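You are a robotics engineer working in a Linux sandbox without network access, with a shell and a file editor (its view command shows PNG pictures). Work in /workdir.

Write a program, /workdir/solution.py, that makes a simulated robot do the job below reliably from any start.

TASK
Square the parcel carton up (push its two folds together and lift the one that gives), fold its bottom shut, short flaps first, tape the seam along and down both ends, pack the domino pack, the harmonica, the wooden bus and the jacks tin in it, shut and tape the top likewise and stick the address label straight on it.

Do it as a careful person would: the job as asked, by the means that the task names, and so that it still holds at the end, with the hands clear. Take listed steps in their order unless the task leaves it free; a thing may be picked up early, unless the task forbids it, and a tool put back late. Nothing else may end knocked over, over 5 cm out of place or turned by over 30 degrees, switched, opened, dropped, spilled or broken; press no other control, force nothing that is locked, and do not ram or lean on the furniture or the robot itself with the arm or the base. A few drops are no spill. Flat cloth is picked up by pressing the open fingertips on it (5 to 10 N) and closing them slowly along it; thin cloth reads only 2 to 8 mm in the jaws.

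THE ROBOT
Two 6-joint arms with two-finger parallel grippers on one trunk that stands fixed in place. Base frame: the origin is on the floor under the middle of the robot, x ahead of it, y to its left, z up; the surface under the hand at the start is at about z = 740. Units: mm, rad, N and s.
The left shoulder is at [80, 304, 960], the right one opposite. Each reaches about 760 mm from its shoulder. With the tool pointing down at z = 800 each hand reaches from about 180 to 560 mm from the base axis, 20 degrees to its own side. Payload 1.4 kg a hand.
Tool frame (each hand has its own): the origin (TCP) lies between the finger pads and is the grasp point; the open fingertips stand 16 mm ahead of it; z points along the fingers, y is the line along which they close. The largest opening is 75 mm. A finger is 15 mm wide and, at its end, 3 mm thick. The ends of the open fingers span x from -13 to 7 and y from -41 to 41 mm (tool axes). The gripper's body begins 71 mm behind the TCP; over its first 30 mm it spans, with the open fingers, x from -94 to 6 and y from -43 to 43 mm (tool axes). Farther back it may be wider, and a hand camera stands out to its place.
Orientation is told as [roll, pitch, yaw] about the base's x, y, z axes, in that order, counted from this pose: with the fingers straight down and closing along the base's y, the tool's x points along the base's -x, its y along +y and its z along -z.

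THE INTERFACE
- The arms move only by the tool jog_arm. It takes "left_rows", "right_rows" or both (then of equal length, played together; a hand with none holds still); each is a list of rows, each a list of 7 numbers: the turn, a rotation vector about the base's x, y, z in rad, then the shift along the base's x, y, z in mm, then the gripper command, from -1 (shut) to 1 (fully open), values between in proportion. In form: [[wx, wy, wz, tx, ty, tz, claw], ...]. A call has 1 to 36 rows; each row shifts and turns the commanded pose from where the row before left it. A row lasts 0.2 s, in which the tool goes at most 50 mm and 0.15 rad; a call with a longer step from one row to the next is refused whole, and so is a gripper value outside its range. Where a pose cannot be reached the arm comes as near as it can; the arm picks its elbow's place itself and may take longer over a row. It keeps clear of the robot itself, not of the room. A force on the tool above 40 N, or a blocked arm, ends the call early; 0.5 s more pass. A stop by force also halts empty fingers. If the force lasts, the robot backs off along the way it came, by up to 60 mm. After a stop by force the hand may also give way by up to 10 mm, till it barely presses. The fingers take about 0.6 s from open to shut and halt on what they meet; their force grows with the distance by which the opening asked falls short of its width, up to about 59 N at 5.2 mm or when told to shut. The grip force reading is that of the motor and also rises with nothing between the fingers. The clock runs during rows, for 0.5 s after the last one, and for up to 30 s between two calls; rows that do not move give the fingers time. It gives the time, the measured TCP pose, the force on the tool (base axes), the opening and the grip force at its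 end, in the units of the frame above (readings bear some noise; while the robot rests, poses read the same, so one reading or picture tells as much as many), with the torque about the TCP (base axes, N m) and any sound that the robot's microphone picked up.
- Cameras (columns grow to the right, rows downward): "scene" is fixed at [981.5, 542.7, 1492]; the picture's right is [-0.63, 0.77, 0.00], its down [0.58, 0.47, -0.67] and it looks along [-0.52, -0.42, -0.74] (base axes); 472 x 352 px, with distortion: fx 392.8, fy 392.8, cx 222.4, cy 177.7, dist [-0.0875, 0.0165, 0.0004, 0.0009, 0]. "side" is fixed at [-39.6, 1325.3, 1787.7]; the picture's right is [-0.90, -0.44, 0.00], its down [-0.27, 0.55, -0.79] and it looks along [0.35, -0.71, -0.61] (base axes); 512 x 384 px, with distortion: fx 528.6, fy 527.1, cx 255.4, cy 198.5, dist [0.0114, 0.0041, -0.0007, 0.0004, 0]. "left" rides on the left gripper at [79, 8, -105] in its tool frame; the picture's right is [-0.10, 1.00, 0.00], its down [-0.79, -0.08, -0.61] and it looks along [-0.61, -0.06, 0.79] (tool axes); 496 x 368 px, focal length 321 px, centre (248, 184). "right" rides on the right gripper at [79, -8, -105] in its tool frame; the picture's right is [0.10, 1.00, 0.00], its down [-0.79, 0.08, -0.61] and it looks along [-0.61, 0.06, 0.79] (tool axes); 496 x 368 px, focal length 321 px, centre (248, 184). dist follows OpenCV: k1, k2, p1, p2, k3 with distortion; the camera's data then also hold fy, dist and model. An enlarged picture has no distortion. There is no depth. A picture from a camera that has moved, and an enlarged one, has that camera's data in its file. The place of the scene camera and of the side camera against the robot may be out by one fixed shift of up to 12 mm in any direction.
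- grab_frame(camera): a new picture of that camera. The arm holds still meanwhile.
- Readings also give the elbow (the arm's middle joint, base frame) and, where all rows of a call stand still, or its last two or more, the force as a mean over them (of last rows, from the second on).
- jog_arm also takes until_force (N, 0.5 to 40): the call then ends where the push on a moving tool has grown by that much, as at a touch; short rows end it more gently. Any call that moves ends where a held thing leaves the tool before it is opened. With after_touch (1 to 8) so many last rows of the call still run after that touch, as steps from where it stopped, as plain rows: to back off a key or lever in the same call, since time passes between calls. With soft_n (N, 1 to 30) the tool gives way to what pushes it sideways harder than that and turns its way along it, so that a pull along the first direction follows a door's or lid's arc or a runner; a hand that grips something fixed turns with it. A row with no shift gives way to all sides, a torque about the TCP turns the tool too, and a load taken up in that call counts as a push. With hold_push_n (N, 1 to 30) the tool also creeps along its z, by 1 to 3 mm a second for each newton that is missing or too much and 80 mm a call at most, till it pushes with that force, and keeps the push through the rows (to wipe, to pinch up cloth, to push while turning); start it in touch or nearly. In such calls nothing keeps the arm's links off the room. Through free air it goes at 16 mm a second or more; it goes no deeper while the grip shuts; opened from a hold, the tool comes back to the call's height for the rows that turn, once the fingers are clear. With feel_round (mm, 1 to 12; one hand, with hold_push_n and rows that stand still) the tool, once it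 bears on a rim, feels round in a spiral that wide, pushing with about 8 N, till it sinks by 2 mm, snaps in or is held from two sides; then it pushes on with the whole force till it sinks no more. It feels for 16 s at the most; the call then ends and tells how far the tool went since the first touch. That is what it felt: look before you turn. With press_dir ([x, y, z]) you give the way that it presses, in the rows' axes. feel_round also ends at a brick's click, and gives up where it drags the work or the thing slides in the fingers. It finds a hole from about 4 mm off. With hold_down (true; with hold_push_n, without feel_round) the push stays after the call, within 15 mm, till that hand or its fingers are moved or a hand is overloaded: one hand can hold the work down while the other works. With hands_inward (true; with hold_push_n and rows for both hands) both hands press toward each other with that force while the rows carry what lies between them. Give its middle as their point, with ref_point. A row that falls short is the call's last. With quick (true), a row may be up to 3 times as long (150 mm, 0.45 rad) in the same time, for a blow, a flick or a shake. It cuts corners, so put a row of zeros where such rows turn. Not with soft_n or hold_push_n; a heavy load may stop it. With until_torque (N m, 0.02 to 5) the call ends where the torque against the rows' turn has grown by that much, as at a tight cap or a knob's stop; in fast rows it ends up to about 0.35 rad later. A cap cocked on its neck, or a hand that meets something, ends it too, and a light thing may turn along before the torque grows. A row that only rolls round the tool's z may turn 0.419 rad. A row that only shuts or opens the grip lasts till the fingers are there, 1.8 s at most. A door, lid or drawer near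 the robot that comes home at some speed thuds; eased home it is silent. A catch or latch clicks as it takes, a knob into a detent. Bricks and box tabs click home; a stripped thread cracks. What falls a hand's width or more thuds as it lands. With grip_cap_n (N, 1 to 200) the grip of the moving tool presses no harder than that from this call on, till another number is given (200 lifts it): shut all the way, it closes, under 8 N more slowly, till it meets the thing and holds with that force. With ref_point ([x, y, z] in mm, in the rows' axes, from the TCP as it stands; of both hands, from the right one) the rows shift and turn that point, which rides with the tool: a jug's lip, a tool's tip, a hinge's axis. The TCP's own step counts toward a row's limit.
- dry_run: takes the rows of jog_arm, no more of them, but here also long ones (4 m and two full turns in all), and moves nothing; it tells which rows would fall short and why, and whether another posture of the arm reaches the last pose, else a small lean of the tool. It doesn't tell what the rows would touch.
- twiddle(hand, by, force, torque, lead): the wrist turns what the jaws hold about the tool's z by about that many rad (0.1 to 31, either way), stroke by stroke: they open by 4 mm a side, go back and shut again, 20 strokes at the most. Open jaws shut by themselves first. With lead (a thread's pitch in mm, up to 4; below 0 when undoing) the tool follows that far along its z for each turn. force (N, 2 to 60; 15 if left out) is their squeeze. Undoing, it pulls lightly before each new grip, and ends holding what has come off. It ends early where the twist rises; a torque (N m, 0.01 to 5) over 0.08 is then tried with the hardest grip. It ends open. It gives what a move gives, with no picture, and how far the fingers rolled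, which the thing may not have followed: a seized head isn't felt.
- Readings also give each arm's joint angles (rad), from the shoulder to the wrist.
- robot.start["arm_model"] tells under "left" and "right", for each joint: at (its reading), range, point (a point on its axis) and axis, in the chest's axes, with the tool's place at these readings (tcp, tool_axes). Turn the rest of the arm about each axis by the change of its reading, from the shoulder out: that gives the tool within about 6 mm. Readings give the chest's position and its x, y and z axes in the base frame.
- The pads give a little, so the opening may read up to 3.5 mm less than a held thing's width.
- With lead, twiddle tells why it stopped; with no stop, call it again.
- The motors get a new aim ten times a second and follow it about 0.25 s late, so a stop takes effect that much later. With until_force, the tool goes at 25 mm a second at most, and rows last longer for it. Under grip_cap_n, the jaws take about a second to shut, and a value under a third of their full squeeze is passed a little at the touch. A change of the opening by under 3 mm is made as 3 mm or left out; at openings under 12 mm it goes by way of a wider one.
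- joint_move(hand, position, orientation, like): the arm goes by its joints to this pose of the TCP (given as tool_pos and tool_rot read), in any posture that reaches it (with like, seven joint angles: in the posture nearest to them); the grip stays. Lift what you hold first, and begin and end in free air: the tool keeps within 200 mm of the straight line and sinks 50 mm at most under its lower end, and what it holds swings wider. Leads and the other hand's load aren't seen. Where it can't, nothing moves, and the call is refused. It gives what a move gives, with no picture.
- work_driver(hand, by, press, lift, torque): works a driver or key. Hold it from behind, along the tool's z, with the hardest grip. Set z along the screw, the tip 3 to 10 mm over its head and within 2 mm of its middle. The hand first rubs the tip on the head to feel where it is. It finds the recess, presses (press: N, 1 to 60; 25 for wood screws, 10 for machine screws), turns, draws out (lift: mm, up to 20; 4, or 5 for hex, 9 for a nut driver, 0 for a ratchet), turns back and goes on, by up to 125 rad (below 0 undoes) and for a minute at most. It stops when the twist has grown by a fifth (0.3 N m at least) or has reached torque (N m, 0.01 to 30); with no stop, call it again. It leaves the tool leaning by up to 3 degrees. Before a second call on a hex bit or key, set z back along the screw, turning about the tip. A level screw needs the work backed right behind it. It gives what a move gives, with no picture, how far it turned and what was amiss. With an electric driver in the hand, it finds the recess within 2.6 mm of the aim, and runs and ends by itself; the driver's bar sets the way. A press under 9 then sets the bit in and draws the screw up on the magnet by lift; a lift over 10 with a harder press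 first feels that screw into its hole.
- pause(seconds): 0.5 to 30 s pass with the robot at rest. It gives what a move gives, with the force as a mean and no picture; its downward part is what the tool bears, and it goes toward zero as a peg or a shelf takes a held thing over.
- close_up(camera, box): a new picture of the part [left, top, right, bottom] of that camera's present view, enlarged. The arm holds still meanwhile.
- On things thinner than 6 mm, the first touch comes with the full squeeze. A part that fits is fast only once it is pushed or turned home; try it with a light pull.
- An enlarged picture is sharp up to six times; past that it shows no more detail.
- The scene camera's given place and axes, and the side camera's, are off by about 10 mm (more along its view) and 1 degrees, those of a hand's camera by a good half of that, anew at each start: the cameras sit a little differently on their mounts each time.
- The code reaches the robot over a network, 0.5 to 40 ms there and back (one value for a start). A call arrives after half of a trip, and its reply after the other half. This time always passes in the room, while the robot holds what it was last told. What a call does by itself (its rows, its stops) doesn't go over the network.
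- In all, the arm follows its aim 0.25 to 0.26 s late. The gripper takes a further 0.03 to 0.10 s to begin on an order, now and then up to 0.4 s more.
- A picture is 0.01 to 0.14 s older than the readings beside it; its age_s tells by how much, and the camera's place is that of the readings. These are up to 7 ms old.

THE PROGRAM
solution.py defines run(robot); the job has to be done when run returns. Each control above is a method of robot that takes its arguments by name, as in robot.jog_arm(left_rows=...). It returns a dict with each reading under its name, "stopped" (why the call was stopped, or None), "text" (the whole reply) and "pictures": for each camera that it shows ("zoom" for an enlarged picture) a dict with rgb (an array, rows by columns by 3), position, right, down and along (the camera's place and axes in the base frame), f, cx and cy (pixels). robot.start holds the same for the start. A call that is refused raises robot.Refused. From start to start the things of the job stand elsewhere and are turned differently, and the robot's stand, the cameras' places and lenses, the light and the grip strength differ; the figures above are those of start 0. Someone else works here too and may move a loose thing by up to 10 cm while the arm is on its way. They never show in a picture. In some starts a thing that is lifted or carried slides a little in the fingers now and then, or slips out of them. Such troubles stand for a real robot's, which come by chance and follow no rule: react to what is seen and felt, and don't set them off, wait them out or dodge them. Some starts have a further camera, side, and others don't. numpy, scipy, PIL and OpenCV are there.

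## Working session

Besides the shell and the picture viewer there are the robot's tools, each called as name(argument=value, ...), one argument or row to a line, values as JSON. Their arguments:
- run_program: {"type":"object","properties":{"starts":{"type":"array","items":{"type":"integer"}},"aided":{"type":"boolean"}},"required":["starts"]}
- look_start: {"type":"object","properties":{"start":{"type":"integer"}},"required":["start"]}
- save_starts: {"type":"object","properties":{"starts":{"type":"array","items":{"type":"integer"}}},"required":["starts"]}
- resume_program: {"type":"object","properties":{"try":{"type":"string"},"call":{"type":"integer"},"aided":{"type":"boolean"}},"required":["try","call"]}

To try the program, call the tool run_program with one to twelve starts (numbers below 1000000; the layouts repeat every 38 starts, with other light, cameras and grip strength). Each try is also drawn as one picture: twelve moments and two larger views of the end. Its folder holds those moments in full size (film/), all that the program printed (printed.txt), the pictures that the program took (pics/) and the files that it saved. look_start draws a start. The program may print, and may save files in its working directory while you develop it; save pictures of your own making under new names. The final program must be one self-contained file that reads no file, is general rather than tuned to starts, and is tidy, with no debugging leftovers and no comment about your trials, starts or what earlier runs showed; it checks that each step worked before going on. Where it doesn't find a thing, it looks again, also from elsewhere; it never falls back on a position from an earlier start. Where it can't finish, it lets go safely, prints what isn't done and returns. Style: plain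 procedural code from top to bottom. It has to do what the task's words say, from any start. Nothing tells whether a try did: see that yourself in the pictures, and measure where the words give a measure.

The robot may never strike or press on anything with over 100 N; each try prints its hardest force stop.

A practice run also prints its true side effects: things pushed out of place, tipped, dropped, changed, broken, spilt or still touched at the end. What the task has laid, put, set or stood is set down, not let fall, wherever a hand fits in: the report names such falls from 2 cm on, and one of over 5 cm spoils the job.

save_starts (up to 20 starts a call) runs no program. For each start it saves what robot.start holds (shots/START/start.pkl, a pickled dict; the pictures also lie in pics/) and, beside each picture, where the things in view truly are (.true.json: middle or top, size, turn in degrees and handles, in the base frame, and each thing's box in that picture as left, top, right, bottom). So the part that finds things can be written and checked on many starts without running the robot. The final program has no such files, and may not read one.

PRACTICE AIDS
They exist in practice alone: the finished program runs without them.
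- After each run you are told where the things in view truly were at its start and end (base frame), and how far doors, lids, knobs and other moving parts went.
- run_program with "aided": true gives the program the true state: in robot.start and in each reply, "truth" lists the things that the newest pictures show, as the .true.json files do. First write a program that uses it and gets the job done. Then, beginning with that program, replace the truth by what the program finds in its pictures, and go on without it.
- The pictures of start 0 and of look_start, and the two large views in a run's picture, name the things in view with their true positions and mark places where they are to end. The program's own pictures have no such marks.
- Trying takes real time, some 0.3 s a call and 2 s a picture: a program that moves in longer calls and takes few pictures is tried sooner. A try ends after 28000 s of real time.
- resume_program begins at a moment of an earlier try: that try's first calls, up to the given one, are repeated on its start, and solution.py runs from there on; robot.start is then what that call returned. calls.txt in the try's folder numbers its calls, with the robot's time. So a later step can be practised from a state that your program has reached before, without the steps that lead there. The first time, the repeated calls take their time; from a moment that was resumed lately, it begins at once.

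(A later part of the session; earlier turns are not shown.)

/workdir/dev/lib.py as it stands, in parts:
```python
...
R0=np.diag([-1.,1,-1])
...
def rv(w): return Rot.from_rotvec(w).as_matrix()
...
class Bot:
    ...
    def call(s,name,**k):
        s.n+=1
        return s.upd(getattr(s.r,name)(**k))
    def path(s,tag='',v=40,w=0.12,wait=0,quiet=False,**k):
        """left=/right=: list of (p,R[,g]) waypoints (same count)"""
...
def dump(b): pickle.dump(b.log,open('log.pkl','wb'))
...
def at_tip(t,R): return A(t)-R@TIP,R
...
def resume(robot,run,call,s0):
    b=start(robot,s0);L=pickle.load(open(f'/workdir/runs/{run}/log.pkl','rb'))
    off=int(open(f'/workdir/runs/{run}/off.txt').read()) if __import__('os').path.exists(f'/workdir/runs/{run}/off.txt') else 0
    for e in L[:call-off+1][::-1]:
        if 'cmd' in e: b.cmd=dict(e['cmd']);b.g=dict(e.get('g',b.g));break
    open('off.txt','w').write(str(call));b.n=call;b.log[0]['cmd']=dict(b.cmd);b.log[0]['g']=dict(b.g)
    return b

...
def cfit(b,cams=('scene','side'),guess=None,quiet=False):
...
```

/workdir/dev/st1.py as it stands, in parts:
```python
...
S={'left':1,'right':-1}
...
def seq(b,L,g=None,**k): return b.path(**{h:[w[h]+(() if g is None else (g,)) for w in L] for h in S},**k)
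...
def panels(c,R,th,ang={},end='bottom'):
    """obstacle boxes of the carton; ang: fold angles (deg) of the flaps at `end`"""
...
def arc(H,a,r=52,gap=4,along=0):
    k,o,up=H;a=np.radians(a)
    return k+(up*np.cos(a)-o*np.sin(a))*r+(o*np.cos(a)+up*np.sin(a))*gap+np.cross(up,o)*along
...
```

```bash
cd /workdir; cat dev/lib.py
```

```text
import numpy as np, json, pickle, cv2
from scipy.spatial.transform import Rotation as Rot
np.set_printoptions(precision=1,suppress=True,linewidth=170)
A=lambda *a: np.array(a[0] if len(a)==1 else a,float)
R0=np.diag([-1.,1,-1])
X,Y,Z=np.eye(3)
def unit(v): v=np.asarray(v,float); return v/np.linalg.norm(v)
def rv(w): return Rot.from_rotvec(w).as_matrix()
def logr(R): return Rot.from_matrix(R).as_rotvec()
def Rrpy(rpy): return Rot.from_euler('xyz',rpy).as_matrix()@R0
def rpy_of(R): return Rot.from_matrix(R@R0.T).as_euler('xyz')
def frame(z,x=None,y=None):
    z=unit(z)
    if x is not None:
        x=unit(A(x)-z*(z@A(x))); y=np.cross(z,x)
    else:
        y=unit(A(y)-z*(z@A(y))); x=np.cross(y,z)
    return np.c_[x,y,z]
BASE={'left':A(60,300,960),'right':A(60,-300,960)}
LO=A(-2.583,-1.536,0.035,-1.536,0.035,-2.059);HI=A(3.019,2.059,3.054,1.536,3.107,2.059)
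L2=np.hypot(245,60);B2=np.arctan2(60,245)
def ik(h,p,R):
    """six joint angles and the margin (rad) to the nearest limit"""
    sg=-1 if h=='left' else 1
    w=A(p)-44*R[:,0]-166.3*R[:,2]-BASE[h]
    a=np.arctan2(w[1],w[0]); e=A(np.cos(a),np.sin(a),0); n=A(-e[1],e[0],0)
    z=R[:,2]; ph=np.arctan2(z@e,z[2])
    if ph<-1.0: ph+=2*np.pi
    b=np.arcsin(np.clip(z@n,-1,1))
    r=w@e-20-74*np.sin(ph); hh=w[2]-74*np.cos(ph); D=np.hypot(r,hh)
    c=(D*D-264**2-L2**2)/(2*264*L2)
    el=np.arccos(np.clip(c,-1,1))
    q2=np.arctan2(r,hh)-np.arctan2(L2*np.sin(el),264+L2*np.cos(el))
    q3=el+B2; q4=ph-q2-q3
    Rn=rv(Z*a)@rv(Y*(ph-np.pi))@rv(X*b)@R0
    M=Rn.T@R; roll=np.arctan2(M[1,0],M[0,0])
    q=A(sg*a,q2,q3,q4,np.pi/2-sg*b,sg*roll)
    m=min((q-LO).min(),(HI-q).min(),el-0.25 if c<1 else -0.25-(c-1))
    return q,m
def fk(h,q):
    sg=-1 if h=='left' else 1
    a=sg*q[0]; ph=q[1]+q[2]+q[3]; b=(np.pi/2-q[4])*sg
    e=A(np.cos(a),np.sin(a),0)
    d=lambda t: e*np.sin(t)+Z*np.cos(t)
    sh=BASE[h]+20*e; el=sh+264*d(q[1]); wr=el+L2*d(q[1]+q[2]-B2); w5=wr+74*d(ph)
    R=rv(Z*a)@rv(Y*(ph-np.pi))@rv(X*b)@R0@rv(Z*sg*q[5])
    return w5+44*R[:,0]+166.3*R[:,2],R,(sh,el,wr,w5)
def cam_in_tool(h):
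    s=1 if h=='left' else -1
    return A(79,8*s,-105),np.c_[unit([-0.10*s,1,0]),unit([-0.79,-0.08*s,-0.61]),unit([-0.61,-0.06*s,0.79])]
class Bot:
    def __init__(s,robot):
        s.r=robot;s.s=robot.start;s.cmd={};s.g={};s.truth={};s.n=0;s.log=[]
        s.upd(robot.start)
        for h in BASE: s.sync(h); s.g[h]=float(np.clip(s.s[h+'_grip_width']/37.5-1,-1,1))
    def upd(s,r):
        if 'left_tool_pos' in r: s.s=r
        for t in r.get('truth') or []: s.truth[t['name']]=t
        s.last=r
        s.log.append({k:v for k,v in r.items() if k not in('pictures','text','arm_model')})
        return r
    def pose(s,h): return A(s.s[h+'_tool_pos']),Rrpy(s.s[h+'_tool_rot'])
    def q(s,h): return A(s.s[h+'_joint angles'])[[0,1,3,4,5,6]]
    def sync(s,h): s.cmd[h]=s.pose(h)
    def show(s,tag='',hs=('left','right')):
        r=s.s
        print(f"[{s.n}] t={r['time_s']} {tag}",'STOP' if r['stopped'] else '',end='')
        for h in hs:
            p,R=s.pose(h)
            print('   ',h[0],p,'err',p-s.cmd[h][0],np.degrees(logr(R@s.cmd[h][1].T)),'F',A(r[h+'_force']),'w',r[h+'_grip_width'],r[h+'_gripper_force'])
        for l in r['text'].split('\n'):
            if not l.startswith(('left_','right_','chest','time_s','left joints','right joints')): print('    !',l[:130]) if 'as much as was asked' not in l else 0
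    def call(s,name,**k):
        s.n+=1
        return s.upd(getattr(s.r,name)(**k))
    def path(s,tag='',v=40,w=0.12,wait=0,quiet=False,**k):
        """left=/right=: list of (p,R[,g]) waypoints (same count)"""
        W={h:k.pop(h) for h in list(BASE) if h in k}
        rows={h:[] for h in W};cur={h:s.cmd[h] for h in W};poses={h:[] for h in W}
        for i in range(len(next(iter(W.values())))):
            d={};n=1
            for h in W:
                wp=W[h][i];p=cur[h][0] if wp[0] is None else A(wp[0]);R=cur[h][1] if wp[1] is None else wp[1]
                if len(wp)>2: s.g[h]=wp[2]
                d[h]=(logr(R@cur[h][1].T),p-cur[h][0])
                n=max(n,int(np.ceil(max(np.linalg.norm(d[h][0])/w,np.linalg.norm(d[h][1])/v)-1e-6)))
                m=ik(h,p,R)
                if m[1]<0: print('   UNREACH',h,p,m[0].round(2).tolist(),round(m[1],2))
            for h in W:
                for j in range(1,n+1):
                    rows[h].append([float(x) for x in np.r_[d[h][0]/n,d[h][1]/n,s.g[h]]])
                    poses[h].append((cur[h][0]+d[h][1]*j/n,rv(d[h][0]*j/n)@cur[h][1]))
                cur[h]=poses[h][-1]
        for h in W:
            rows[h]+=[[0]*6+[float(s.g[h])]]*wait;poses[h]+=[cur[h]]*wait
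        N=len(rows[h])
        for i in range(0,N,36):
            r=s.call('jog_arm',**{h+'_rows':rows[h][i:i+36] for h in W},**k)
            for h in W: s.cmd[h]=poses[h][min(i+35,N-1)]
            s.log[-1]['cmd']=dict(s.cmd);s.log[-1]['g']=dict(s.g)
            if 'out of reach' in r['text']:
                s.show(tag+' SHORT',list(W));print([l for l in r['text'].split('\n') if 'out of reach' in l][0][50:330])
                if max(np.linalg.norm(s.pose(h)[0]-s.cmd[h][0]) for h in W)>25: dump(s);raise SystemExit
            if r['stopped']:
                if not quiet or 'until_force' not in k: s.show(tag,list(W))
                for h in W: s.sync(h)
                s.log[-1]['cmd']=dict(s.cmd)
                return r
        if not quiet: s.show(tag,list(W))
        return r
    def go(s,h,p=None,R=None,g=None,**k):
        return s.path(**{h:[(p,R) if g is None else (p,R,g)]},**k)
    def by(s,h,d,**k): return s.go(h,s.cmd[h][0]+A(d),**k)
    def grip(s,h,g,**k): return s.go(h,g=g,wait=k.pop('wait',3),**k)
    def jm(s,h,p,R,tag=''):
        q,m=ik(h,p,R)
        r=s.call('joint_move',hand=h,position=[float(x) for x in p],orientation=[float(x) for x in rpy_of(R)],like=[float(x) for x in np.insert(q,2,0)])
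        s.cmd[h]=(A(p),R);s.log[-1]['cmd']=dict(s.cmd);s.log[-1]['g']=dict(s.g);s.show(tag+' jm',[h]);return r
    def pic(s,c,name=None):
        p=s.call('grab_frame',camera=c)['pictures'][c]
        if name: s.save(p,name)
        return p
    def save(s,p,name):
        cv2.imwrite(name+'.png',p['rgb'][:,:,::-1]);pickle.dump((p,dict(s.truth),s.log[-1],{k:v for k,v in s.s.items() if k!='pictures'}),open(name+'.pkl','wb'))
    def caminfo(s,c):
        if c in BASE:
            p,R=s.pose(c);t,C=cam_in_tool(c);C=R@C
            return dict(position=p+R@t,right=C[:,0],down=C[:,1],along=C[:,2],f=321.4,cx=248,cy=184,size=(496,368))
        return s.fixed[c]
    def zoom(s,c,P,rad,name=None):
        k=s.caminfo(c);d=A(P)-k['position'];zz=d@k['along']
        u=k['cx']+k['f']*(d@k['right'])/zz;v=k['cy']+k['f']*(d@k['down'])/zz
        W,H=k['size'] if 'size' in k else k['rgb'].shape[1::-1]
        hh=min(k['f']*rad/zz,H/2);ww=hh*W/H
        u=np.clip(u,ww,W-ww);v=np.clip(v,hh,H-hh)
        p=s.call('close_up',camera=c,box=[int(u-ww),int(v-hh),int(u+ww),int(v+hh)])['pictures']['zoom']
        if name: s.save(p,name)
        return p
def look_pose(h,target,dist,az,el,uv=(248,110),roll=0):
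    """tool pose that has the target at pixel uv, seen from direction (az,el) in degrees"""
    az,el=np.radians([az,el]);d=A(np.cos(az)*np.cos(el),np.sin(az)*np.cos(el),-np.sin(el))
    t,C=cam_in_tool(h);ray=unit(C@A((uv[0]-248)/321.4,(uv[1]-184)/321.4,1))
    F1=frame(ray,y=Y);F2=frame(d,y=A(-np.sin(az),np.cos(az),0))
    R=rv(d*roll)@F2@F1.T
    return A(target)-d*dist-R@t,R
def start(robot,s0=None):
    b=Bot(robot)
    src=robot.start if s0 is None else pickle.load(open(f'/workdir/shots/{s0}/start.pkl','rb'))
    b.fixed={c:src['pictures'][c] for c in('scene','side') if c in src['pictures']}
    return b
def tr(b,cams=('scene',),tag=''):
    if cams: b.truth={}
    for c in cams: b.pic(c)
    o=[]
    for n,t in b.truth.items():
        if 'carton' in n:
            n=n.replace('parcel carton','').strip()
            if 'now' in t: o.append(''.join(w[0] for w in n.replace('back','K').split())+f"={t['now']:.0f}")
            elif 'centre' in t: o.append(f"C{t['centre']} yaw{t['yaw']} tilt{t['tilt']}")
    print('  TRUTH',tag,'; '.join(sorted(o)))
def touch(b,h,d,f=5,**k):
    r=b.by(h,d,v=5,until_force=f,**k);return b.pose(h)[0]

def correct(b,des,k=1.0,**kw):
    """move the command so that the measured pose nears the desired one; des={hand:(p,R)}"""
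    W={}
    for h,(p,R) in des.items():
        pm,Rm=b.pose(h);pc,Rc=b.cmd[h]
        W[h]=[(pc+k*(A(p)-pm),rv(k*logr(R@Rm.T))@Rc)]
    return b.path(**W,**kw)
def hand_cloud(h,w=0):
    P=[]
    for z,x0,t in((16,-5,3),(8,-12,4),(0,-19,6),(-10,-28,8),(-22,-39,13),(-35,-52,19),(-48,-72,25),(-57,-94,25),(-68,-94,25)):
        for x in np.linspace(x0,6,2+int((6-x0)/14)):
            for s in(-1,1):
                P+=[(x,s*w/2,z),(x,s*(w/2+t),z)]
    nf=len(P)
    for z in(-70,-90):
        for x in np.linspace(-94,6,6):
            for y in np.linspace(-45,45,5): P.append((x,y,z))
    for z in(-110,-135,-160,-190):
        for a in np.arange(0,6.28,.785): P.append((-44+29*np.cos(a),29*np.sin(a),z))
    P+=[(-85,y,-113) for y in(-15,15)]
    s=1 if h=='left' else -1
    P+=[(x,6*s,-127) for x in(0,20,40,60)]
    P+=[(88+dx,8*s+dy,-122+dz) for dx,dz in((-16,0),(16,0),(0,-16),(0,16)) for dy in(-14,14)]
    return A(P)
def arm_cloud(h,p,R):
    q,m=ik(h,p,R);_,_,(sh,el,wr,w5)=fk(h,q)
    d=unit(w5-wr);e=unit((w5-BASE[h])*[1,1,0]);n=np.cross(Z,e);o=np.cross(d,n)
    S=[(w5+o*t,30) for t in(0,25,50)]+[(wr,38),((wr+w5)/2+o*30,32)]+[(el+(wr-el)*t,36) for t in np.linspace(0,.9,6)]+[(sh+(el-sh)*t,40) for t in np.linspace(.3,1,4)]
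    return A([c for c,r in S]),A([r for c,r in S])
def boxdist(P,c,R,half):
    if len(half)==2:
        d=(P-c)@R;d=np.c_[np.hypot(d[:,0],d[:,1])-half[0],np.abs(d[:,2])-half[1]]
        return np.linalg.norm(np.maximum(d,0),axis=1)+np.minimum(d.max(1),0)
    d=np.abs((P-c)@R)-half
    return np.linalg.norm(np.maximum(d,0),axis=1)+np.minimum(d.max(1),0)
def obstacles(T):
    O={}
    for n,t in T.items():
        if 'centre' in t and 'size' in t and 'carton' not in n and 'gun' not in n:
            O[n]=(A(t['centre']),rv(Z*np.radians(t['yaw'])),A(t['size'])/2+[0,0,.5])
    if 'red tape gun' in T:
        t=T['red tape gun'];R=rv(Z*np.radians(t['yaw']));c=A(t['centre'])
        O['roll']=(c+R@A(30,12,0),R,A(50,29));O['handle']=(c+R@A(-93,-18,0),R,A(61,13,17));O['roller']=(c+R@A(120,-40,0),R,A(34,24,27))
    return O
def clear(h,p,R,O,w=0):
    P=p+hand_cloud(h,w)@R.T;C,r=arm_cloud(h,p,R)
    return {n:round(float(min(boxdist(P,*o).min(),(boxdist(C,*o)-r).min()))) for n,o in O.items()}
def alltruth(s):
    import glob
    T={}
    for f in glob.glob(f'/workdir/shots/{s}/pics/*.true.json'):
        for t in json.load(open(f))['things']: T[t['name']]=t
    if 'red tape gun' not in T: T['red tape gun']=dict(centre=list(A(T['packing board']['centre'])+[-15,-301,34]),yaw=2,size=[307,125,58])
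    return T
TIP=A(0,0,16)

def jac(h,q):
    p,R,_=fk(h,q);J=np.zeros((6,6))
    for i in range(6):
        d=np.zeros(6);d[i]=1e-5;p2,R2,_=fk(h,q+d);J[:3,i]=(p2-p)/1e-2;J[3:,i]=logr(R2@R.T)/1e-5
    return J
def dump(b): pickle.dump(b.log,open('log.pkl','wb'))
KP=A(250,220,220,11,12,9.5)
def push_pose(h,p,R,F,at=TIP):
    """command pose that makes the tool at (p,R) exert force F at the tool point at"""
    q=ik(h,p,R)[0];F=A(F);w=np.r_[F,np.cross(R@at/1000,F)]
    return fk(h,q+jac(h,q).T@w/KP)[:2]
def tip(b,h): p,R=b.pose(h);return p+R@TIP
def at_tip(t,R): return A(t)-R@TIP,R
def ang(b):
    T={t['name']:t for t in b.s['truth']}
    for k in('left wall','right wall'):
        if 'parcel carton '+k in T: return T['parcel carton '+k]['now']
    if 'parcel carton back wall' in T: return 180-T['parcel carton back wall']['now']
def resume(robot,run,call,s0):
    b=start(robot,s0);L=pickle.load(open(f'/workdir/runs/{run}/log.pkl','rb'))
    off=int(open(f'/workdir/runs/{run}/off.txt').read()) if __import__('os').path.exists(f'/workdir/runs/{run}/off.txt') else 0
    for e in L[:call-off+1][::-1]:
        if 'cmd' in e: b.cmd=dict(e['cmd']);b.g=dict(e.get('g',b.g));break
    open('off.txt','w').write(str(call));b.n=call;b.log[0]['cmd']=dict(b.cmd);b.log[0]['g']=dict(b.g)
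    return b

def fl(b,*n):
    T={t['name']:t for t in b.s['truth']}
    return [T.get('parcel carton '+k,{}).get('now') for k in n]
_HC={}
def hand_cloud(h,w=0):
    if (h,w) in _HC: return _HC[h,w]
    P=[];zz=[-68,-57,-48,-35,-22,-10,0,8,16];x0=[-94,-94,-72,-52,-39,-28,-19,-12,-5];tt=[25,25,25,19,13,8,6,4,3]
    for z in np.arange(16,-69,-4.):
        a=np.interp(z,zz,x0);t=np.interp(z,zz,tt)
        for x in np.linspace(a,6,2+int((6-a)/6)):
            for s in(-1,1): P+=[(x,s*w/2,z),(x,s*(w/2+t),z)]
    for z in(-70,-80,-90):
        for x in np.linspace(-94,6,14):
            for y in np.linspace(-45,45,12):
                if z==-70 or abs(y)==45 or x in(-94,6): P.append((x,y,z))
    for z in np.arange(-95,-195,-8):
        for a in np.arange(0,6.28,.4): P.append((-44+29*np.cos(a),29*np.sin(a),z))
    P+=[(-85,y,-113) for y in(-15,0,15)]
    s=1 if h=='left' else -1
    P+=[(x,6*s+dy,-127+dz) for x in range(-10,75,6) for dy,dz in((0,6),(6,0),(-6,0))]
    P+=[(88+dx*16*np.cos(.65)+dz*16*np.sin(.65),8*s+dy,-122+dx*16*np.sin(.65)-dz*16*np.cos(.65)) for dx in(-1,0,1) for dz in(-1,0,1) for dy in(-14,0,14)]
    _HC[h,w]=A(P);return _HC[h,w]
def carton(c,R,up=(0,0,0,0),down=(0,0,0,0)):
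    """panels of the square carton; R columns: long way, across, tube axis (up end); flap angles (deg): u+,u-,v+,v-"""
    O={};c=A(c)
    for i,(n,hw,d,L) in enumerate(((X,110,41,150),(-X,110,41,150),(Y,75,45.5,220),(-Y,75,45.5,220))):
        t=np.cross(Z,n);nm=('u+','u-','v+','v-')[i]
        O['w'+nm]=(c+R@(n*(hw+1.75)),R@np.c_[n,t,Z],A(1.75,L/2,d))
        for s,ang_,tag in((1,up,'U'),(-1,down,'D')):
            a=np.radians(ang_[i]);e=s*Z*np.cos(a)-n*np.sin(a);o=n*np.cos(a)+s*Z*np.sin(a)
            O[tag+nm]=(c+R@(n*hw+s*Z*d+e*38+o*1.75),R@np.c_[o,t,e],A(1.75,L/2-3,38))
    return O
BODY={'body':(A(0,0,900),np.eye(3),A(150,400,20))}
def worst(h,p,R,O,w=0,n=3):
    c=clear(h,p,R,O,w);return sorted(c.items(),key=lambda k:k[1])[:n]
def arms_gap(pl,Rl,pr,Rr,wl=0,wr=0):
    from scipy.spatial import cKDTree
    a=pl+hand_cloud('left',wl)@Rl.T;c=pr+hand_cloud('right',wr)@Rr.T
    Ca,ra=arm_cloud('left',pl,Rl);Cc,rc=arm_cloud('right',pr,Rr)
    ta,tc=cKDTree(a),cKDTree(c)
    return round(min(ta.query(c)[0].min(),(ta.query(Cc)[0]-rc).min(),(tc.query(Ca)[0]-ra).min(),(np.linalg.norm(Ca[:,None]-Cc,axis=2)-ra[:,None]-rc).min()))
def project(k,P):
    d=A(P)-k['position'];z=d@A(k['along']);x=d@A(k['right'])/z;y=d@A(k['down'])/z
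    if k.get('dist') is not None:
        k1,k2,p1,p2,k3=k['dist'];r=x*x+y*y;g=1+k1*r+k2*r*r+k3*r**3
        x,y=x*g+2*p1*x*y+p2*(r+2*x*x),y*g+p1*(r+2*y*y)+2*p2*x*y
    return np.stack([k['cx']+k['f']*x,k['cy']+k.get('fy',k['f'])*y],-1)
def ortho(k,o,ex,ey,w,h,s=2,grid=20):
    """picture resampled on the plane o+a*ex+b*ey (a to the right, b up), centred on o"""
    a,b_=np.meshgrid(np.arange(-w/2,w/2,1/s),np.arange(h/2,-h/2,-1/s))
    uv=project(k,A(o)+a[...,None]*A(ex)+b_[...,None]*A(ey)).astype('f4')
    im=cv2.remap(k['rgb'][:,:,::-1].copy(),uv[...,0],uv[...,1],cv2.INTER_CUBIC)
    if grid:
        for g in np.arange(-400,401,grid):
            for g2 in np.arange(-400,401,grid):
                cv2.circle(im,(int((g+w/2)*s),int((h/2-g2)*s)),3 if g==0==g2 else 1,(255,255,0) if g%100 or g2%100 else (255,0,255),-1)
    return im
ROLLER=A(142,-51,0);RR_=11.5
def gun_R(t,psi):
    h=t*np.sin(psi)+Z*np.cos(psi);zg=np.cross(Z,t);return np.c_[-h,np.cross(zg,-h),zg]
def gun_tool(P,Rg,beta,gx=-55):
    """tool pose that has the roller centre at P"""
    return A(P)+Rg@(A(gx,-21,0)-ROLLER),Rg@Rrpy([0,-beta,0])
def gun_boxes(P,Rg):
    c=A(P)-Rg@ROLLER
    return {'roll':(c+Rg@A(34,9,0),Rg,A(54,29)),'handle':(c+Rg@A(-92,-21,0),Rg,A(62,12,17)),'roller':(A(P),Rg,A(13,29)),'nose':(c+Rg@A(110,-35,0),Rg,A(40,25,29))}
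def gunT(b,cam='scene'):
    if cam: b.pic(cam)
    T=b.truth['red tape gun'];print('  GUN',T['centre'],T['yaw'],T['tilt'],T['handles']);return A(T['centre']),rv(Z*np.radians(T['yaw']))
def grasp_R(Rg,beta,flip): return Rg@Rrpy([0,-beta,0])@rv(Z*np.pi*flip)
def turn_path(R1,R2,h,p,n=6):
    """orientations from R1 to R2 by way of the joints"""
    q1,q2=ik(h,p,R1)[0],ik(h,p,R2)[0]
    return [(p,fk(h,q1+(q2-q1)*i/n)[1]) for i in range(1,n+1)]
# ---- carton model: c centre, R columns u (to left wall), v (front->back), w=u x v (points to the TOP end), th shear
def cpoints(c,R,th):
    u,v,w=R.T;e=-u*np.cos(th)+v*np.sin(th)
    W={'front':(c-76.75*e,45.5),'back':(c+76.75*e,45.5),'left':(c+111.75*u,41),'right':(c-111.75*u,41)}
    P={}
    for n,(p,d) in W.items():
        P[n+' wall']=p;P[n+' top flap']=p+d*w;P[n+' bottom flap']=p-d*w
    return P
def cfit(b,cams=('scene','side'),guess=None,quiet=False):
    from scipy.optimize import least_squares
    T={}
    for cam in cams:
        if cam in b.fixed or cam in BASE:
            b.pic(cam);T.update({t['name']:t for t in b.last['truth']})
    if not cams: T={t['name']:t for t in b.s['truth']}
    obs={};now={}
    for n,t in T.items():
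        if n=='parcel carton': obs['front wall']=A(t['centre'])
        elif n.startswith('parcel carton ') and 'now' in t:
            n=n[14:];obs[n]=A(t['pivot'] if 'flap' in n else t['centre']);now[n]=t['now']
    th=None
    for k in('left wall','right wall','back wall'):
        if k in now: th=np.radians(now[k] if k!='back wall' else 180-now[k])
    M=cpoints(np.zeros(3),np.eye(3),th if th else np.pi/2);ks=list(obs)
    a=A([M[k] for k in ks]);o=A([obs[k] for k in ks])
    R=Rot.align_vectors(o-o.mean(0),a-a.mean(0))[0].as_matrix();c=o.mean(0)-R@a.mean(0)
    err=np.abs(a@R.T+c-o).max()
    if not quiet: print('  CARTON',c,'u',(R[:,0]*100).round(),'w',(R[:,2]*100).round(),'th',None if th is None else round(np.degrees(th),1),'e%.0f'%err,' '.join(''.join(w[0] for w in k.replace('back','K').split())[:2]+'=%.0f'%v for k,v in sorted(now.items()) if 'flap' in k))
    b.now=now
    return c,R,th
_at=alltruth
def alltruth(s):
    import glob
    T={}
    for f in glob.glob(f'/workdir/shots/{s}/pics/*.true.json'):
        for t in json.load(open(f))['things']: T[t['name']]=t
    if 'packing board' not in T:
        if 'label feeder' in T: c=A(T['label feeder']['centre'])-[101,310,0]
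        elif 'red tape gun' in T: c=A(T['red tape gun']['centre'])+[15,301,0]
        else: c=A(T['parcel carton']['centre'])-[0,75,0]
        T['packing board']=dict(centre=[c[0],c[1],744],size=[920,360,9],yaw=-90)
    c=A(T['packing board']['centre'])
    if 'red tape gun' not in T: T['red tape gun']=dict(centre=list(c+[-15,-301,34]),yaw=2,size=[307,125,58])
    return T
```

```bash
cd /workdir; cat dev/st1.py; cat solution.py; cat dev/mock.py
```

```text
from lib import *
FT=A(0,-37.5,16)
def square(b,top=124):
    c=A(b.truth['parcel carton']['centre']);x=c[0];yA=c[1]+110;yB=c[1]-110;yC=yB-150;xe=x-45.5-76
    RL=rv(Y*-0.65)@rv(Z*-np.pi/2)@R0
    RR=rv(X*0.7)@Rrpy([0,-0.45,0])
    af=lambda t,R:(A(t)-R@FT,R)
    ft=lambda:b.pose('right')[0]+b.pose('right')[1]@FT
    tl=A(xe-12,yA-120,749);t2=A(xe+35,yC-8,749)
    b.path(left=[at_tip(tl+130*Z,RL)+(-1,),at_tip(tl+20*Z,RL)],right=[af(t2+150*Z,RR)+(1,),af(t2+20*Z,RR)],quiet=True)
    pl=touch(b,'left',[0,0,-40],quiet=True);pr=touch(b,'right',[0,0,-40],quiet=True)
    b.path(left=[(pl+[0,0,6],RL),(pl+[20,0,6],RL)],v=8,quiet=True)
    b.by('left',[0,0,-5],v=3,quiet=True);pl=b.pose('left')[0]
    b.go('left',*push_pose('left',pl,RL,[3,0,-15]),quiet=True)
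    b.go('right',pr+[0,22,1.5],RR,v=5,quiet=True)
    t0=ft();r0=147;W=[]
    for th in list(range(10,top,10))+[top]:
        a=np.radians(th);r=r0-min(th,40)*.3-5*np.clip((th-70)/20,0,1)
        F=A(0,np.cos(a),-np.sin(a))*1.5*(th<85)+A(0,np.sin(a),np.cos(a))*1
        R=rv(X*(.7+0.3*min(1,th/20)))@Rrpy([0,-0.45+0.6*np.clip((th-80)/20,0,1),0])
        W.append(push_pose('right',*af(t0+[0,r0-r*np.cos(a),r*np.sin(a)],R),F,FT))
    b.path(right=W,v=12,quiet=True);b.call('pause',seconds=8);print('max',ang(b))
    b.path(right=W[-2:5:-1],v=12,quiet=True)
    b.by('right',[0,-50,10],v=15,quiet=True)
    t=tip(b,'left')
    b.path(left=[at_tip(t+[-5,0,15],RL),at_tip(t+[-45,0,50],RL),at_tip(t+[-45,0,220],RL)],quiet=True)
def flipR(h,p,lean=.8,roll=.8):
    s=1 if h=='left' else -1
    return rv(Y*p)@rv(X*-s*lean)@rv(Z*s*roll)@R0
S={'left':1,'right':-1}
EDGE=A(6,0,16)
def both(c,az,p,d,F=0,lean=.93,dv=0*Z):
    """both hands' poses, flat sides on walls d from c; az turns the pair about z"""
    W={};Q=rv(Z*az)
    for h,s in S.items():
        R=Q@flipR(h,p,lean,np.pi/2);u=Q@Y
        W[h]=push_pose(h,c+s*(u*d-dv)-R@EDGE,R,-s*u*F,EDGE)
    return W
def seq(b,L,g=None,**k): return b.path(**{h:[w[h]+(() if g is None else (g,)) for w in L] for h in S},**k)
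def edge(b,h): p,R=b.pose(h);return p+R@EDGE
L0=np.c_[Y,Z,X]
def corners(th,closed=0):
    e=A(-np.cos(th),np.sin(th),0)
    return A([s*78.5*e+t*111.75*X+k*Z for s in(-1,1) for t in(-1,1) for k in((-121.5,121.5) if not closed else (-49,121.5))])
def flip_pose(xy,phi,al,th,gam,sg,depth=22,off=0,lead=0,lift=0):
    """tool pose on the back bottom flap; returns pose, carton centre and axes"""
    Rc=rv(Z*al)@rv(Y*phi)@L0
    g=76.75*A(-np.cos(th),np.sin(th),0)+A(off,0,-121.5+depth)
    z=749+lift-(corners(th)@Rc.T)[:,2].min()+(Rc@g)[2]
    p=A(xy[0],xy[1],z);Rl=rv(Z*al)@rv(Y*(phi+lead))@L0
    return (p,Rl@frame(A(np.sin(gam),0,np.cos(gam)),y=sg*Y)),p-Rc@g,Rc
def fl_pose(xy,phi,al,th,tilt,gam=.7,free=56,lift=0,g0=None,pts=None):
    """crease at xy, carton tilted by phi, flap held at the slope tilt; TCP free mm from the crease"""
    Rc=rv(Z*al)@rv(Y*phi)@L0;Rl=rv(Z*al)@rv(Y*tilt)@L0
    g=76.75*A(-np.cos(th),np.sin(th),0)+A(0,0,-45.5)
    z=749+lift-(corners(th)@Rc.T)[:,2].min()+(Rc@g)[2]
    k=A(xy[0],xy[1],z)
    return k-Rl[:,2]*free-Rl[:,0]*10,Rl@frame(A(np.sin(gam),0,np.cos(gam)),y=-Y)
def panels(c,R,th,ang={},end='bottom'):
    """obstacle boxes of the carton; ang: fold angles (deg) of the flaps at `end`"""
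    u,v,w=R.T;e=-u*np.cos(th)+v*np.sin(th);n=u*np.sin(th)+v*np.cos(th);O={};H={}
    for nm,p,o,d,L in(('front',c-76.75*e,-v,45.5,220),('back',c+76.75*e,v,45.5,220),('left',c+111.75*u,n,41,150),('right',c-111.75*u,-n,41,150)):
        t=np.cross(w,o);O['w'+nm[0]]=(p,np.c_[o,t,w],A(1.75,L/2,d))
        for s,tag in((-1,'bottom'),(1,'top')):
            a=np.radians(ang.get(nm,0) if tag==end else 0);f=s*w*np.cos(a)-o*np.sin(a);m=o*np.cos(a)+s*w*np.sin(a)
            O[tag[0]+nm[0]]=(p+s*w*d+f*38,np.c_[m,t,f],A(1.75,L/2-3,38))
            if tag==end: H[nm]=(p+s*w*d,o,s*w)
    return O,H
def arc(H,a,r=52,gap=4,along=0):
    k,o,up=H;a=np.radians(a)
    return k+(up*np.cos(a)-o*np.sin(a))*r+(o*np.cos(a)+up*np.sin(a))*gap+np.cross(up,o)*along
def toolR(az,tilt,roll=0):
    """fingers tilted from the vertical toward azimuth az; roll about them"""
    return rv(Z*az)@Rrpy([0,-tilt,0])@rv(Z*roll)
def reach(h,t,az,tilt,roll=0,m=.12):
    while tilt<1.5 and ik(h,*at_tip(t,toolR(az,tilt,roll)))[1]<m: tilt+=.04
    return at_tip(t,toolR(az,tilt,roll))
def flip1(b,to=(420,0)):
    c,R,th=cfit(b);u,v,w=R.T;al=np.arctan2(w[1],w[0])
    k=cpoints(c,R,th)['back bottom flap']
    p1,R1=fl_pose(k,0,al,th,.6,free=52)
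    p0=p1.copy();p0[2]=k[2]+6;p0=p0-w*6
    b.path(right=[(p0-w*45-u*40+Z*60,R1,.5),(p0-w*35-u*20,R1),(p0,R1)],quiet=True)
    b.path(right=[(p0+Z*5,R1,0),(p0+Z*15,R1,-.5),(p0+Z*35,R1,-1),(p0+Z*60,R1),(p0+Z*90-w*10,R1)],wait=1,quiet=True);cfit(b)
    b.path(right=roll_path(to,-.25,th,.7,0),v=25,w=.1,wait=1);cfit(b)
    b.grip('right',.2,quiet=True);p,R=b.cmd['right'];b.go('right',*ease('right',p-R[:,2]*55,R),quiet=True);cfit(b)
FE=A(-5,0,16)
def fold_pose(h,H,a,r=52,gap=0,along=0,p=.3):
    k,o,up=H;s=S[h];az=np.arctan2(s*o[1],s*o[0])-np.pi/2
    R=rv((o*np.cos(np.radians(a))+up*np.sin(np.radians(a)))*-s*p*max(0,1-a/60))@rv(Z*az)@flipR(h,0,np.interp(a,[0,45,90],[1.0,.85,.68]),-np.pi/2)
    return arc(H,a,r,gap+1.75,along)-R@FE,R
def fold_short(b,top=115):
    c,R,th=cfit(b);O,H=panels(c,R,np.pi/2);H={h:max((H['left'],H['right']),key=lambda k:S[h]*k[1][1]) for h in S}
    P=lambda a,**k:{h:fold_pose(h,H[h],a,**k) for h in S}
    E=lambda W:{h:ease(h,*W[h]) for h in W}
    seq(b,[E(P(0,gap=45,r=90)),P(0,gap=25)],g=.3,quiet=True)
    for a in(15,40,65,90,top):
        seq(b,[P(a-12),P(a)],v=10,quiet=a not in(40,top));cfit(b)
    b.call('pause',seconds=6)
    seq(b,[P(a) for a in(100,80,60,40)],v=12,quiet=True)
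    seq(b,[E(P(0,gap=20,r=95))],quiet=True);cfit(b)
def ease(h,p,R,m=.1,at=TIP):
    """the same fingertip place, with the fingers pitched outward as far as the reach needs"""
    t=p+R@at;d=unit((t-BASE[h])*[1,1,0]);n=np.cross(d,Z)
    for a in np.arange(0,1.2,.03):
        Ra=rv(n*a)@R
        if ik(h,t-Ra@at,Ra)[1]>=m: return t-Ra@at,Ra
    return p,R
def roll_path(c,al,th,gam,off):
    """hand poses that stand the carton up about its near edge, ending with its middle at c"""
    d=A(np.cos(al),np.sin(al));n=A(-d[1],d[0]);E=A(c)-77*d-n*(77*np.cos(th)+off)
    return [fl_pose(E+d*(155*np.sin(ph)-167*np.cos(ph)),ph,al,th,min(ph+.15,1.57),gam,free=60,lift=l) for ph,l in((.75,15),(.95,12),(1.15,2),(1.3,-1),(1.45,-3),(1.57,-5))]
def ends(c,azu,th,z,p=-.45,inn=0):
    """both hands on the short flaps of a standing tube"""
    u=A(np.cos(azu),np.sin(azu),0);R=rv(Z*(azu+th-np.pi))@Rrpy([0,p,0])
    return {h:(A(c[0],c[1],z)+s*u*(111.75-inn),R) for h,s in S.items()}
def true_up(b,to=(420,0),back=92):
    c,R,th=cfit(b);az=np.arctan2(R[1,0],R[0,0]);E=lambda W:{h:ease(h,*W[h]) for h in W};r=np.radians
    seq(b,[E(ends(c,az,th,1025,-.55)),ends(c,az,th,972,-.55)],g=.2,quiet=True)
    seq(b,[ends(c,az,th,972,-.55)],g=-1,wait=5,quiet=True)
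    seq(b,[ends(to,r(78-(t-90)*.3),r(t),974,-.55) for t in np.linspace(90,132,4)],v=15,w=.08,quiet=True);b.call('pause',seconds=8);cfit(b)
    seq(b,[ends(to,r(90-(t-90)*.55),r(t),973,-.55) for t in np.linspace(130,back,4)],v=15,w=.08,quiet=True);cfit(b)
    seq(b,[ends(to,r(90),r(back),973,-.55)],g=.2,wait=5,quiet=True)
    seq(b,[E(ends(to,r(90),r(back),1025,-.55))],quiet=True)
def on_back(c,az,z,gam=.7):
    """right hand on the long flap that is at the back when the long way has azimuth az=pi/2"""
    u=A(np.cos(az),np.sin(az),0);v=np.cross(u,Z)
    return A(c[0],c[1],z)+76.75*v,frame(u*np.sin(gam)-Z*np.cos(gam),y=-v)
def turn(b,to=(420,-65),az1=.12):
    c,R,th=cfit(b);az=np.arctan2(R[1,0],R[0,0]);z=c[2]+45.5+60
    p,Rt=on_back(c,az,z)
    b.path(left=[([300,330,1000],R0),(None,None)],right=[ease('right',p-Rt[:,2]*60+Z*15,Rt)+(.1,),(p,Rt)],quiet=True);b.grip('right',-1,wait=4,quiet=True)
    b.path(right=[on_back(c[:2]*(1-f)+A(to)*f,az*(1-f)+az1*f,z+1) for f in np.linspace(0,1,6)],v=20,w=.1,quiet=True)
    b.grip('right',.1,quiet=True);p,Rt=b.cmd['right'];b.go('right',p-Rt[:,2]*60-Rt[:,1]*0,quiet=True)
def fold_long(b):
    c,R,th=cfit(b);O,H=panels(c,R,np.pi/2);H={h:max((H['front'],H['back']),key=lambda k:S[h]*k[1][1]) for h in S}
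    P=lambda a,c=None,**k:{h:fold_pose(h,H[h],a if h=='left' or c is None else c,r=k.get('r',50),gap=k.get('gap',0)) for h in S}
    E=lambda W:{h:ease(h,*W[h]) for h in W}
    seq(b,[E(P(0,gap=45,r=90)),P(0,gap=25)],g=.3,quiet=True)
    seq(b,[P(a) for a in(0,15,30,45,55)],v=10);cfit(b)
    seq(b,[P(45,a) for a in(70,85,100)],v=10);b.call('pause',seconds=5);cfit(b)
    seq(b,[P(45,70),P(45),P(70,40),P(85,40),P(100,40)],v=10);b.call('pause',seconds=5);cfit(b)
    seq(b,[P(70,40),P(40),E(P(0,gap=20,r=95))],v=15,quiet=True);cfit(b)
def hold(b,c,t,top,a=72,F=14,w=1):
    """left fingers on both long flaps, a mm from the middle along t"""
    R=toolR(np.arctan2(-t[1],-t[0])-.6,.75);P=A(c[0],c[1],top)+t*a
    b.path(left=[(P+Z*75-R@EDGE,R,w),(P-R@EDGE,R)],v=15,quiet=True)
    b.go('left',*push_pose('left',P-R@EDGE,R,[0,0,-F],EDGE),v=5,wait=2)
BETA=.5;GG=A(-48,-21,-4)
def take_gun(b):
    c,Rg=gunT(b);R=grasp_R(Rg,BETA,0);p=c+Rg@GG
    b.path(right=[(p+[0,0,170],R,.4),(p+[0,0,70],R),(p,R)],quiet=True);b.grip('right',-1,wait=5,quiet=True)
    b.by('right',[0,0,60],v=15)
def gun_at(P,t,psi):
    Rg=gun_R(t,psi);return A(P)+Rg@(GG-ROLLER),grasp_R(Rg,BETA,0)
def roller(b):
    p,R=b.pose('right');return p+R@Rrpy([0,-BETA,0]).T@(ROLLER-GG)
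def jpath(h,a,c,n=8):
    qa,qc=ik(h,*a)[0],ik(h,*c)[0]
    return [fk(h,qa+(qc-qa)*i/n)[:2] for i in range(1,n+1)]
def tip_fold(h,H,a,r=50,gap=0,along=0):
    k,o,up=H;s=S[h];az=np.arctan2(s*o[1],s*o[0])-np.pi/2
    R=rv(Z*az)@rv(Y*-.3)@rv(X*-s*np.interp(a,[0,45,90],[.95,.8,.65]))@R0
    return at_tip(arc(H,a,r,gap+4,along),R)
def fold_long(b):
    c,R,th=cfit(b);O,H=panels(c,R,np.pi/2);H={h:max((H['front'],H['back']),key=lambda k:S[h]*k[1][1]) for h in S}
    P=lambda a,c=None,**k:{h:tip_fold(h,H[h],a if h=='left' or c is None else c,**k) for h in S}
    E=lambda W:{h:ease(h,*W[h]) for h in W}
    seq(b,[E(P(0,gap=45,r=90)),P(0,gap=25)],g=-1,quiet=True)
    seq(b,[P(a) for a in(0,15,30,45,55)],v=10);cfit(b)
    seq(b,[P(45,a) for a in(70,85,102)],v=10);b.call('pause',seconds=5);cfit(b)
    seq(b,[P(45,70),P(45),P(70,40),P(85,40),P(102,40)],v=10);b.call('pause',seconds=5);cfit(b)
    seq(b,[P(70,40),P(40),E(P(0,gap=20,r=95))],v=15,quiet=True);cfit(b)
def deep_pose(h,H,a,r=52):
    k,o,up=H;s=S[h];az=np.arctan2(s*o[1],s*o[0])-np.pi/2
    R=rv(Z*az)@flipR(h,-.15,np.interp(a,[60,90,120,150],[.75,.6,.45,.25]),-np.pi/2)
    return arc(H,a,r,1.75)-R@A(np.interp(a,[60,100],[-5,6]),0,16),R
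import sys;sys.path.insert(0,'/workdir/dev')
from st1 import *
def run(robot):
    b=resume(robot,'048_start30',64,30)
    c,R,th=cfit(b);O,H=panels(c,R,np.pi/2);H={h:max((H['front'],H['back'],H['left'],H['right']),key=lambda k:S[h]*k[1][1]) for h in S}
    for h,L in(('left',((135,6),(135,15),(160,6))),('right',((150,3),(150,6),(170,6)))):
        home=b.cmd[h]
        for top,t in L:
            b.path(**{h:[deep_pose(h,H[h],a)+(-.2,) for a in list(range(55,top,20))+[top]]},v=12,quiet=True);b.call('pause',seconds=t);print(h,top,t,b.s[h+'_force'],b.pose(h)[0]-b.cmd[h][0]);cfit(b)
            b.path(**{h:[deep_pose(h,H[h],a) for a in range(top-15,54,-15)]},v=12,quiet=True);cfit(b)
        b.go(h,*home,quiet=True)
    b.call('pause',seconds=20);cfit(b)
    dump(b)
"""offline reach check: runs solution.py on an ideal robot that begins at the resumed state; carton pose stays"""
import sys,re,os,importlib.util;sys.path.insert(0,'/workdir/dev')
import lib,st1,pickle,numpy as np
from lib import *
src=open('/workdir/solution.py').read();run,call=re.search(r"resume\(robot,'(\w+)',(\d+)",src).groups();call=int(call)
L=pickle.load(open(f'/workdir/runs/{run}/log.pkl','rb'));off=int(open(f'/workdir/runs/{run}/off.txt').read()) if os.path.exists(f'/workdir/runs/{run}/off.txt') else 0
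L=L[:call-off+1];S0=dict([e for e in L if 'left_tool_pos' in e][-1]);T={}
for e in L[-4:]: T.update({t['name']:t for t in e.get('truth') or []})
T['red tape gun']=dict(alltruth(int(run.split('start')[1]))['red tape gun'],name='red tape gun',tilt=0,handles=0)
S0.update(truth=list(T.values()),text='',stopped=None)
class M:
    start=S0
    def __getattr__(s,n):
        def f(**k):
            r=dict(S0);P={}
            for h in BASE:
                p,R=A(S0[h+'_tool_pos']),Rrpy(S0[h+'_tool_rot']);P[h]=[(p,R)]
                for row in k.get(h+'_rows',[]): p=p+row[3:6];R=rv(row[:3])@R;P[h].append((p,R))
                if n=='joint_move' and k['hand']==h: p,R=A(k['position']),Rrpy(k['orientation'])
                S0[h+'_tool_pos']=p;S0[h+'_tool_rot']=rpy_of(R)
                m=min(ik(h,*w)[1] for w in P[h])
                if m<.04 and len(P[h])>1: print('  MARGIN',h,round(m,2),P[h][-1][0],file=sys.stderr)
            if n=='jog_arm':
                N=max(len(P[h]) for h in P);g=min(arms_gap(*P['left'][min(i,len(P['left'])-1)],*P['right'][min(i,len(P['right'])-1)]) for i in range(N))
                if g<45: print('  GAP',g,P['left'][-1][0],P['right'][-1][0],file=sys.stderr)
            r=dict(S0);im=dict(rgb=np.zeros((9,9,3),'u1'));r['pictures']={c:im for c in('scene','side','left','right','zoom')};return r
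        return f
os.chdir('/tmp');G={};exec(src,G);sys.stdout=open('/tmp/mock.txt','w');G['run'](M());print('mock ok',file=sys.stderr)
```

```bash
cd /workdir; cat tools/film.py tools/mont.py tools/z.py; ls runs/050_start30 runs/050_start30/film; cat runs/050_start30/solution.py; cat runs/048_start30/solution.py
```

```text
import sys,glob,cv2;sys.path.insert(0,'/workdir/tools')
from mont import mont
R=sorted(glob.glob('/workdir/runs/*'),key=lambda s:int(s.split('/')[-1].split('_')[0]))[-1]
if len(sys.argv)>4: R=glob.glob('/workdir/runs/'+sys.argv[4]+'_*')[0]
fs=sorted(glob.glob(R+'/film/*.png'))
if len(sys.argv)>1 and sys.argv[1]!='all': fs=[fs[int(i)] for i in sys.argv[1].split(',')]
cols=int(sys.argv[2]) if len(sys.argv)>2 else 3
ims=[cv2.imread(f) for f in fs];sc=float(sys.argv[3]) if len(sys.argv)>3 else 1000/cols/ims[0].shape[1]
mont(ims,'/workdir/v/a.png',cols,sc,[f.split('/')[-1] for f in fs])
import sys,cv2,numpy as np
def mont(files,out,cols=4,scale=1.0,labels=None):
    ims=[]
    for i,f in enumerate(files):
        im=cv2.imread(f) if isinstance(f,str) else f.copy()
        if im is None: im=np.zeros((100,100,3),np.uint8)
        if scale!=1: im=cv2.resize(im,None,fx=scale,fy=scale,interpolation=cv2.INTER_AREA if scale<1 else cv2.INTER_CUBIC)
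        lab=labels[i] if labels else (f[-28:] if isinstance(f,str) else '')
        cv2.putText(im,lab,(3,12),0,0.4,(0,0,0),3);cv2.putText(im,lab,(3,12),0,0.4,(0,255,255),1)
        ims.append(im)
    h=max(i.shape[0] for i in ims);w=max(i.shape[1] for i in ims)
    rows=(len(ims)+cols-1)//cols
    M=np.zeros((rows*h,cols*w,3),np.uint8)
    for k,im in enumerate(ims):
        M[k//cols*h:k//cols*h+im.shape[0],k%cols*w:k%cols*w+im.shape[1]]=im
    cv2.imwrite(out,M)
if __name__=='__main__':
    mont(sys.argv[4:],sys.argv[1],int(sys.argv[2]),float(sys.argv[3]))
import sys,glob,cv2;sys.path.insert(0,'/workdir/tools')
from mont import mont
R=sorted(glob.glob('/workdir/runs/*'),key=lambda s:int(s.split('/')[-1].split('_')[0]))[-1]
fs=sorted(glob.glob(R+'/'+sys.argv[1]+'.png'));g=float(sys.argv[4]) if len(sys.argv)>4 else 1
mont([(255*(cv2.imread(f)/255.)**g).astype('u1') for f in fs],'/workdir/v/a.png',int(sys.argv[2]),float(sys.argv[3]),[f.split('/')[-1] for f in fs])
runs/050_start30:
calls.txt
film
film.png
off.txt
pics
printed.txt
solution.py

runs/050_start30/film:
00_94s.png
01_100s.png
02_106s.png
03_111s.png
04_118s.png
05_118s.png
06_127s.png
07_130s.png
08_130s.png
09_139s.png
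10_139s.png
11_139s.png
import sys;sys.path.insert(0,'/workdir/dev')
from st1 import *
def run(robot):
    b=resume(robot,'049_start30',71,30)
    fold_long(b);print(b.n)
    c,R,th=cfit(b);t=-R[:,0]*np.sign(R[0,0]);top=c[2]+47.3
    b.go('right',[330,-300,1000],R0,quiet=True)
    hold(b,c,t,top);cfit(b);print(b.n)
    take_gun(b)
    P=A(c[0],c[1],top-42)-t*(125+12);side=np.cross(Z,t)
    b.by('right',[0,0,180],quiet=True)
    b.path(right=jpath('right',b.cmd['right'],gun_at(P+side*30+Z*85+t*15,t,.7))+[gun_at(P+Z*70,t,.62),gun_at(P+Z*25,t,.45),gun_at(P,t,.25)]);gunT(b);print(roller(b),P);cfit(b)
    b.zoom('side',P,130,'a');b.zoom('scene',P,130,'b')
    dump(b)
import sys;sys.path.insert(0,'/workdir/dev')
from st1 import *
def run(robot):
    b=resume(robot,'046_start30',28,30)
    true_up(b);print(b.n)
    fold_short(b)
    dump(b)
```

View /workdir/start0/pics/000_scene.png

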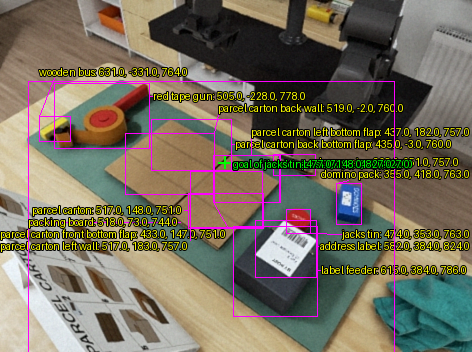

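```bash
cd /workdir; cat > solution.py <<'E'
import sys;sys.path.insert(0,'/workdir/dev')
from st1 import *
def dp(h,H,a,r=55):
    k,o,up=H;s=S[h];az=np.arctan2(s*o[1],s*o[0])-np.pi/2
    R=rv(Z*az)@rv(Y*-.35)@rv(X*-s*np.interp(a,[60,90,120,150],[.5,.4,.25,.08]))@R0
    return at_tip(arc(H,a,r,1.75+np.interp(a,[60,150],[2,3])),R)
def run(robot):
    b=resume(robot,'048_start30',64,30)
    c,R,th=cfit(b);O,H=panels(c,R,np.pi/2);H={h:max((H['front'],H['back'],H['left'],H['right']),key=lambda k:S[h]*k[1][1]) for h in S}
    P=lambda a,**k:{h:dp(h,H[h],a,**k) for h in S}
    seq(b,[P(50)],g=-1,quiet=True)
    for top,t in((130,6),(142,2),(142,8),(155,8)):
        seq(b,[P(a) for a in list(range(60,top,20))+[top]],v=12);b.call('pause',seconds=t);cfit(b)
        seq(b,[P(a) for a in range(top-15,54,-15)],v=12,quiet=True);cfit(b)
    b.call('pause',seconds=20);cfit(b)
    dump(b)
E
python dev/mock.py
```

```text
mock ok
```

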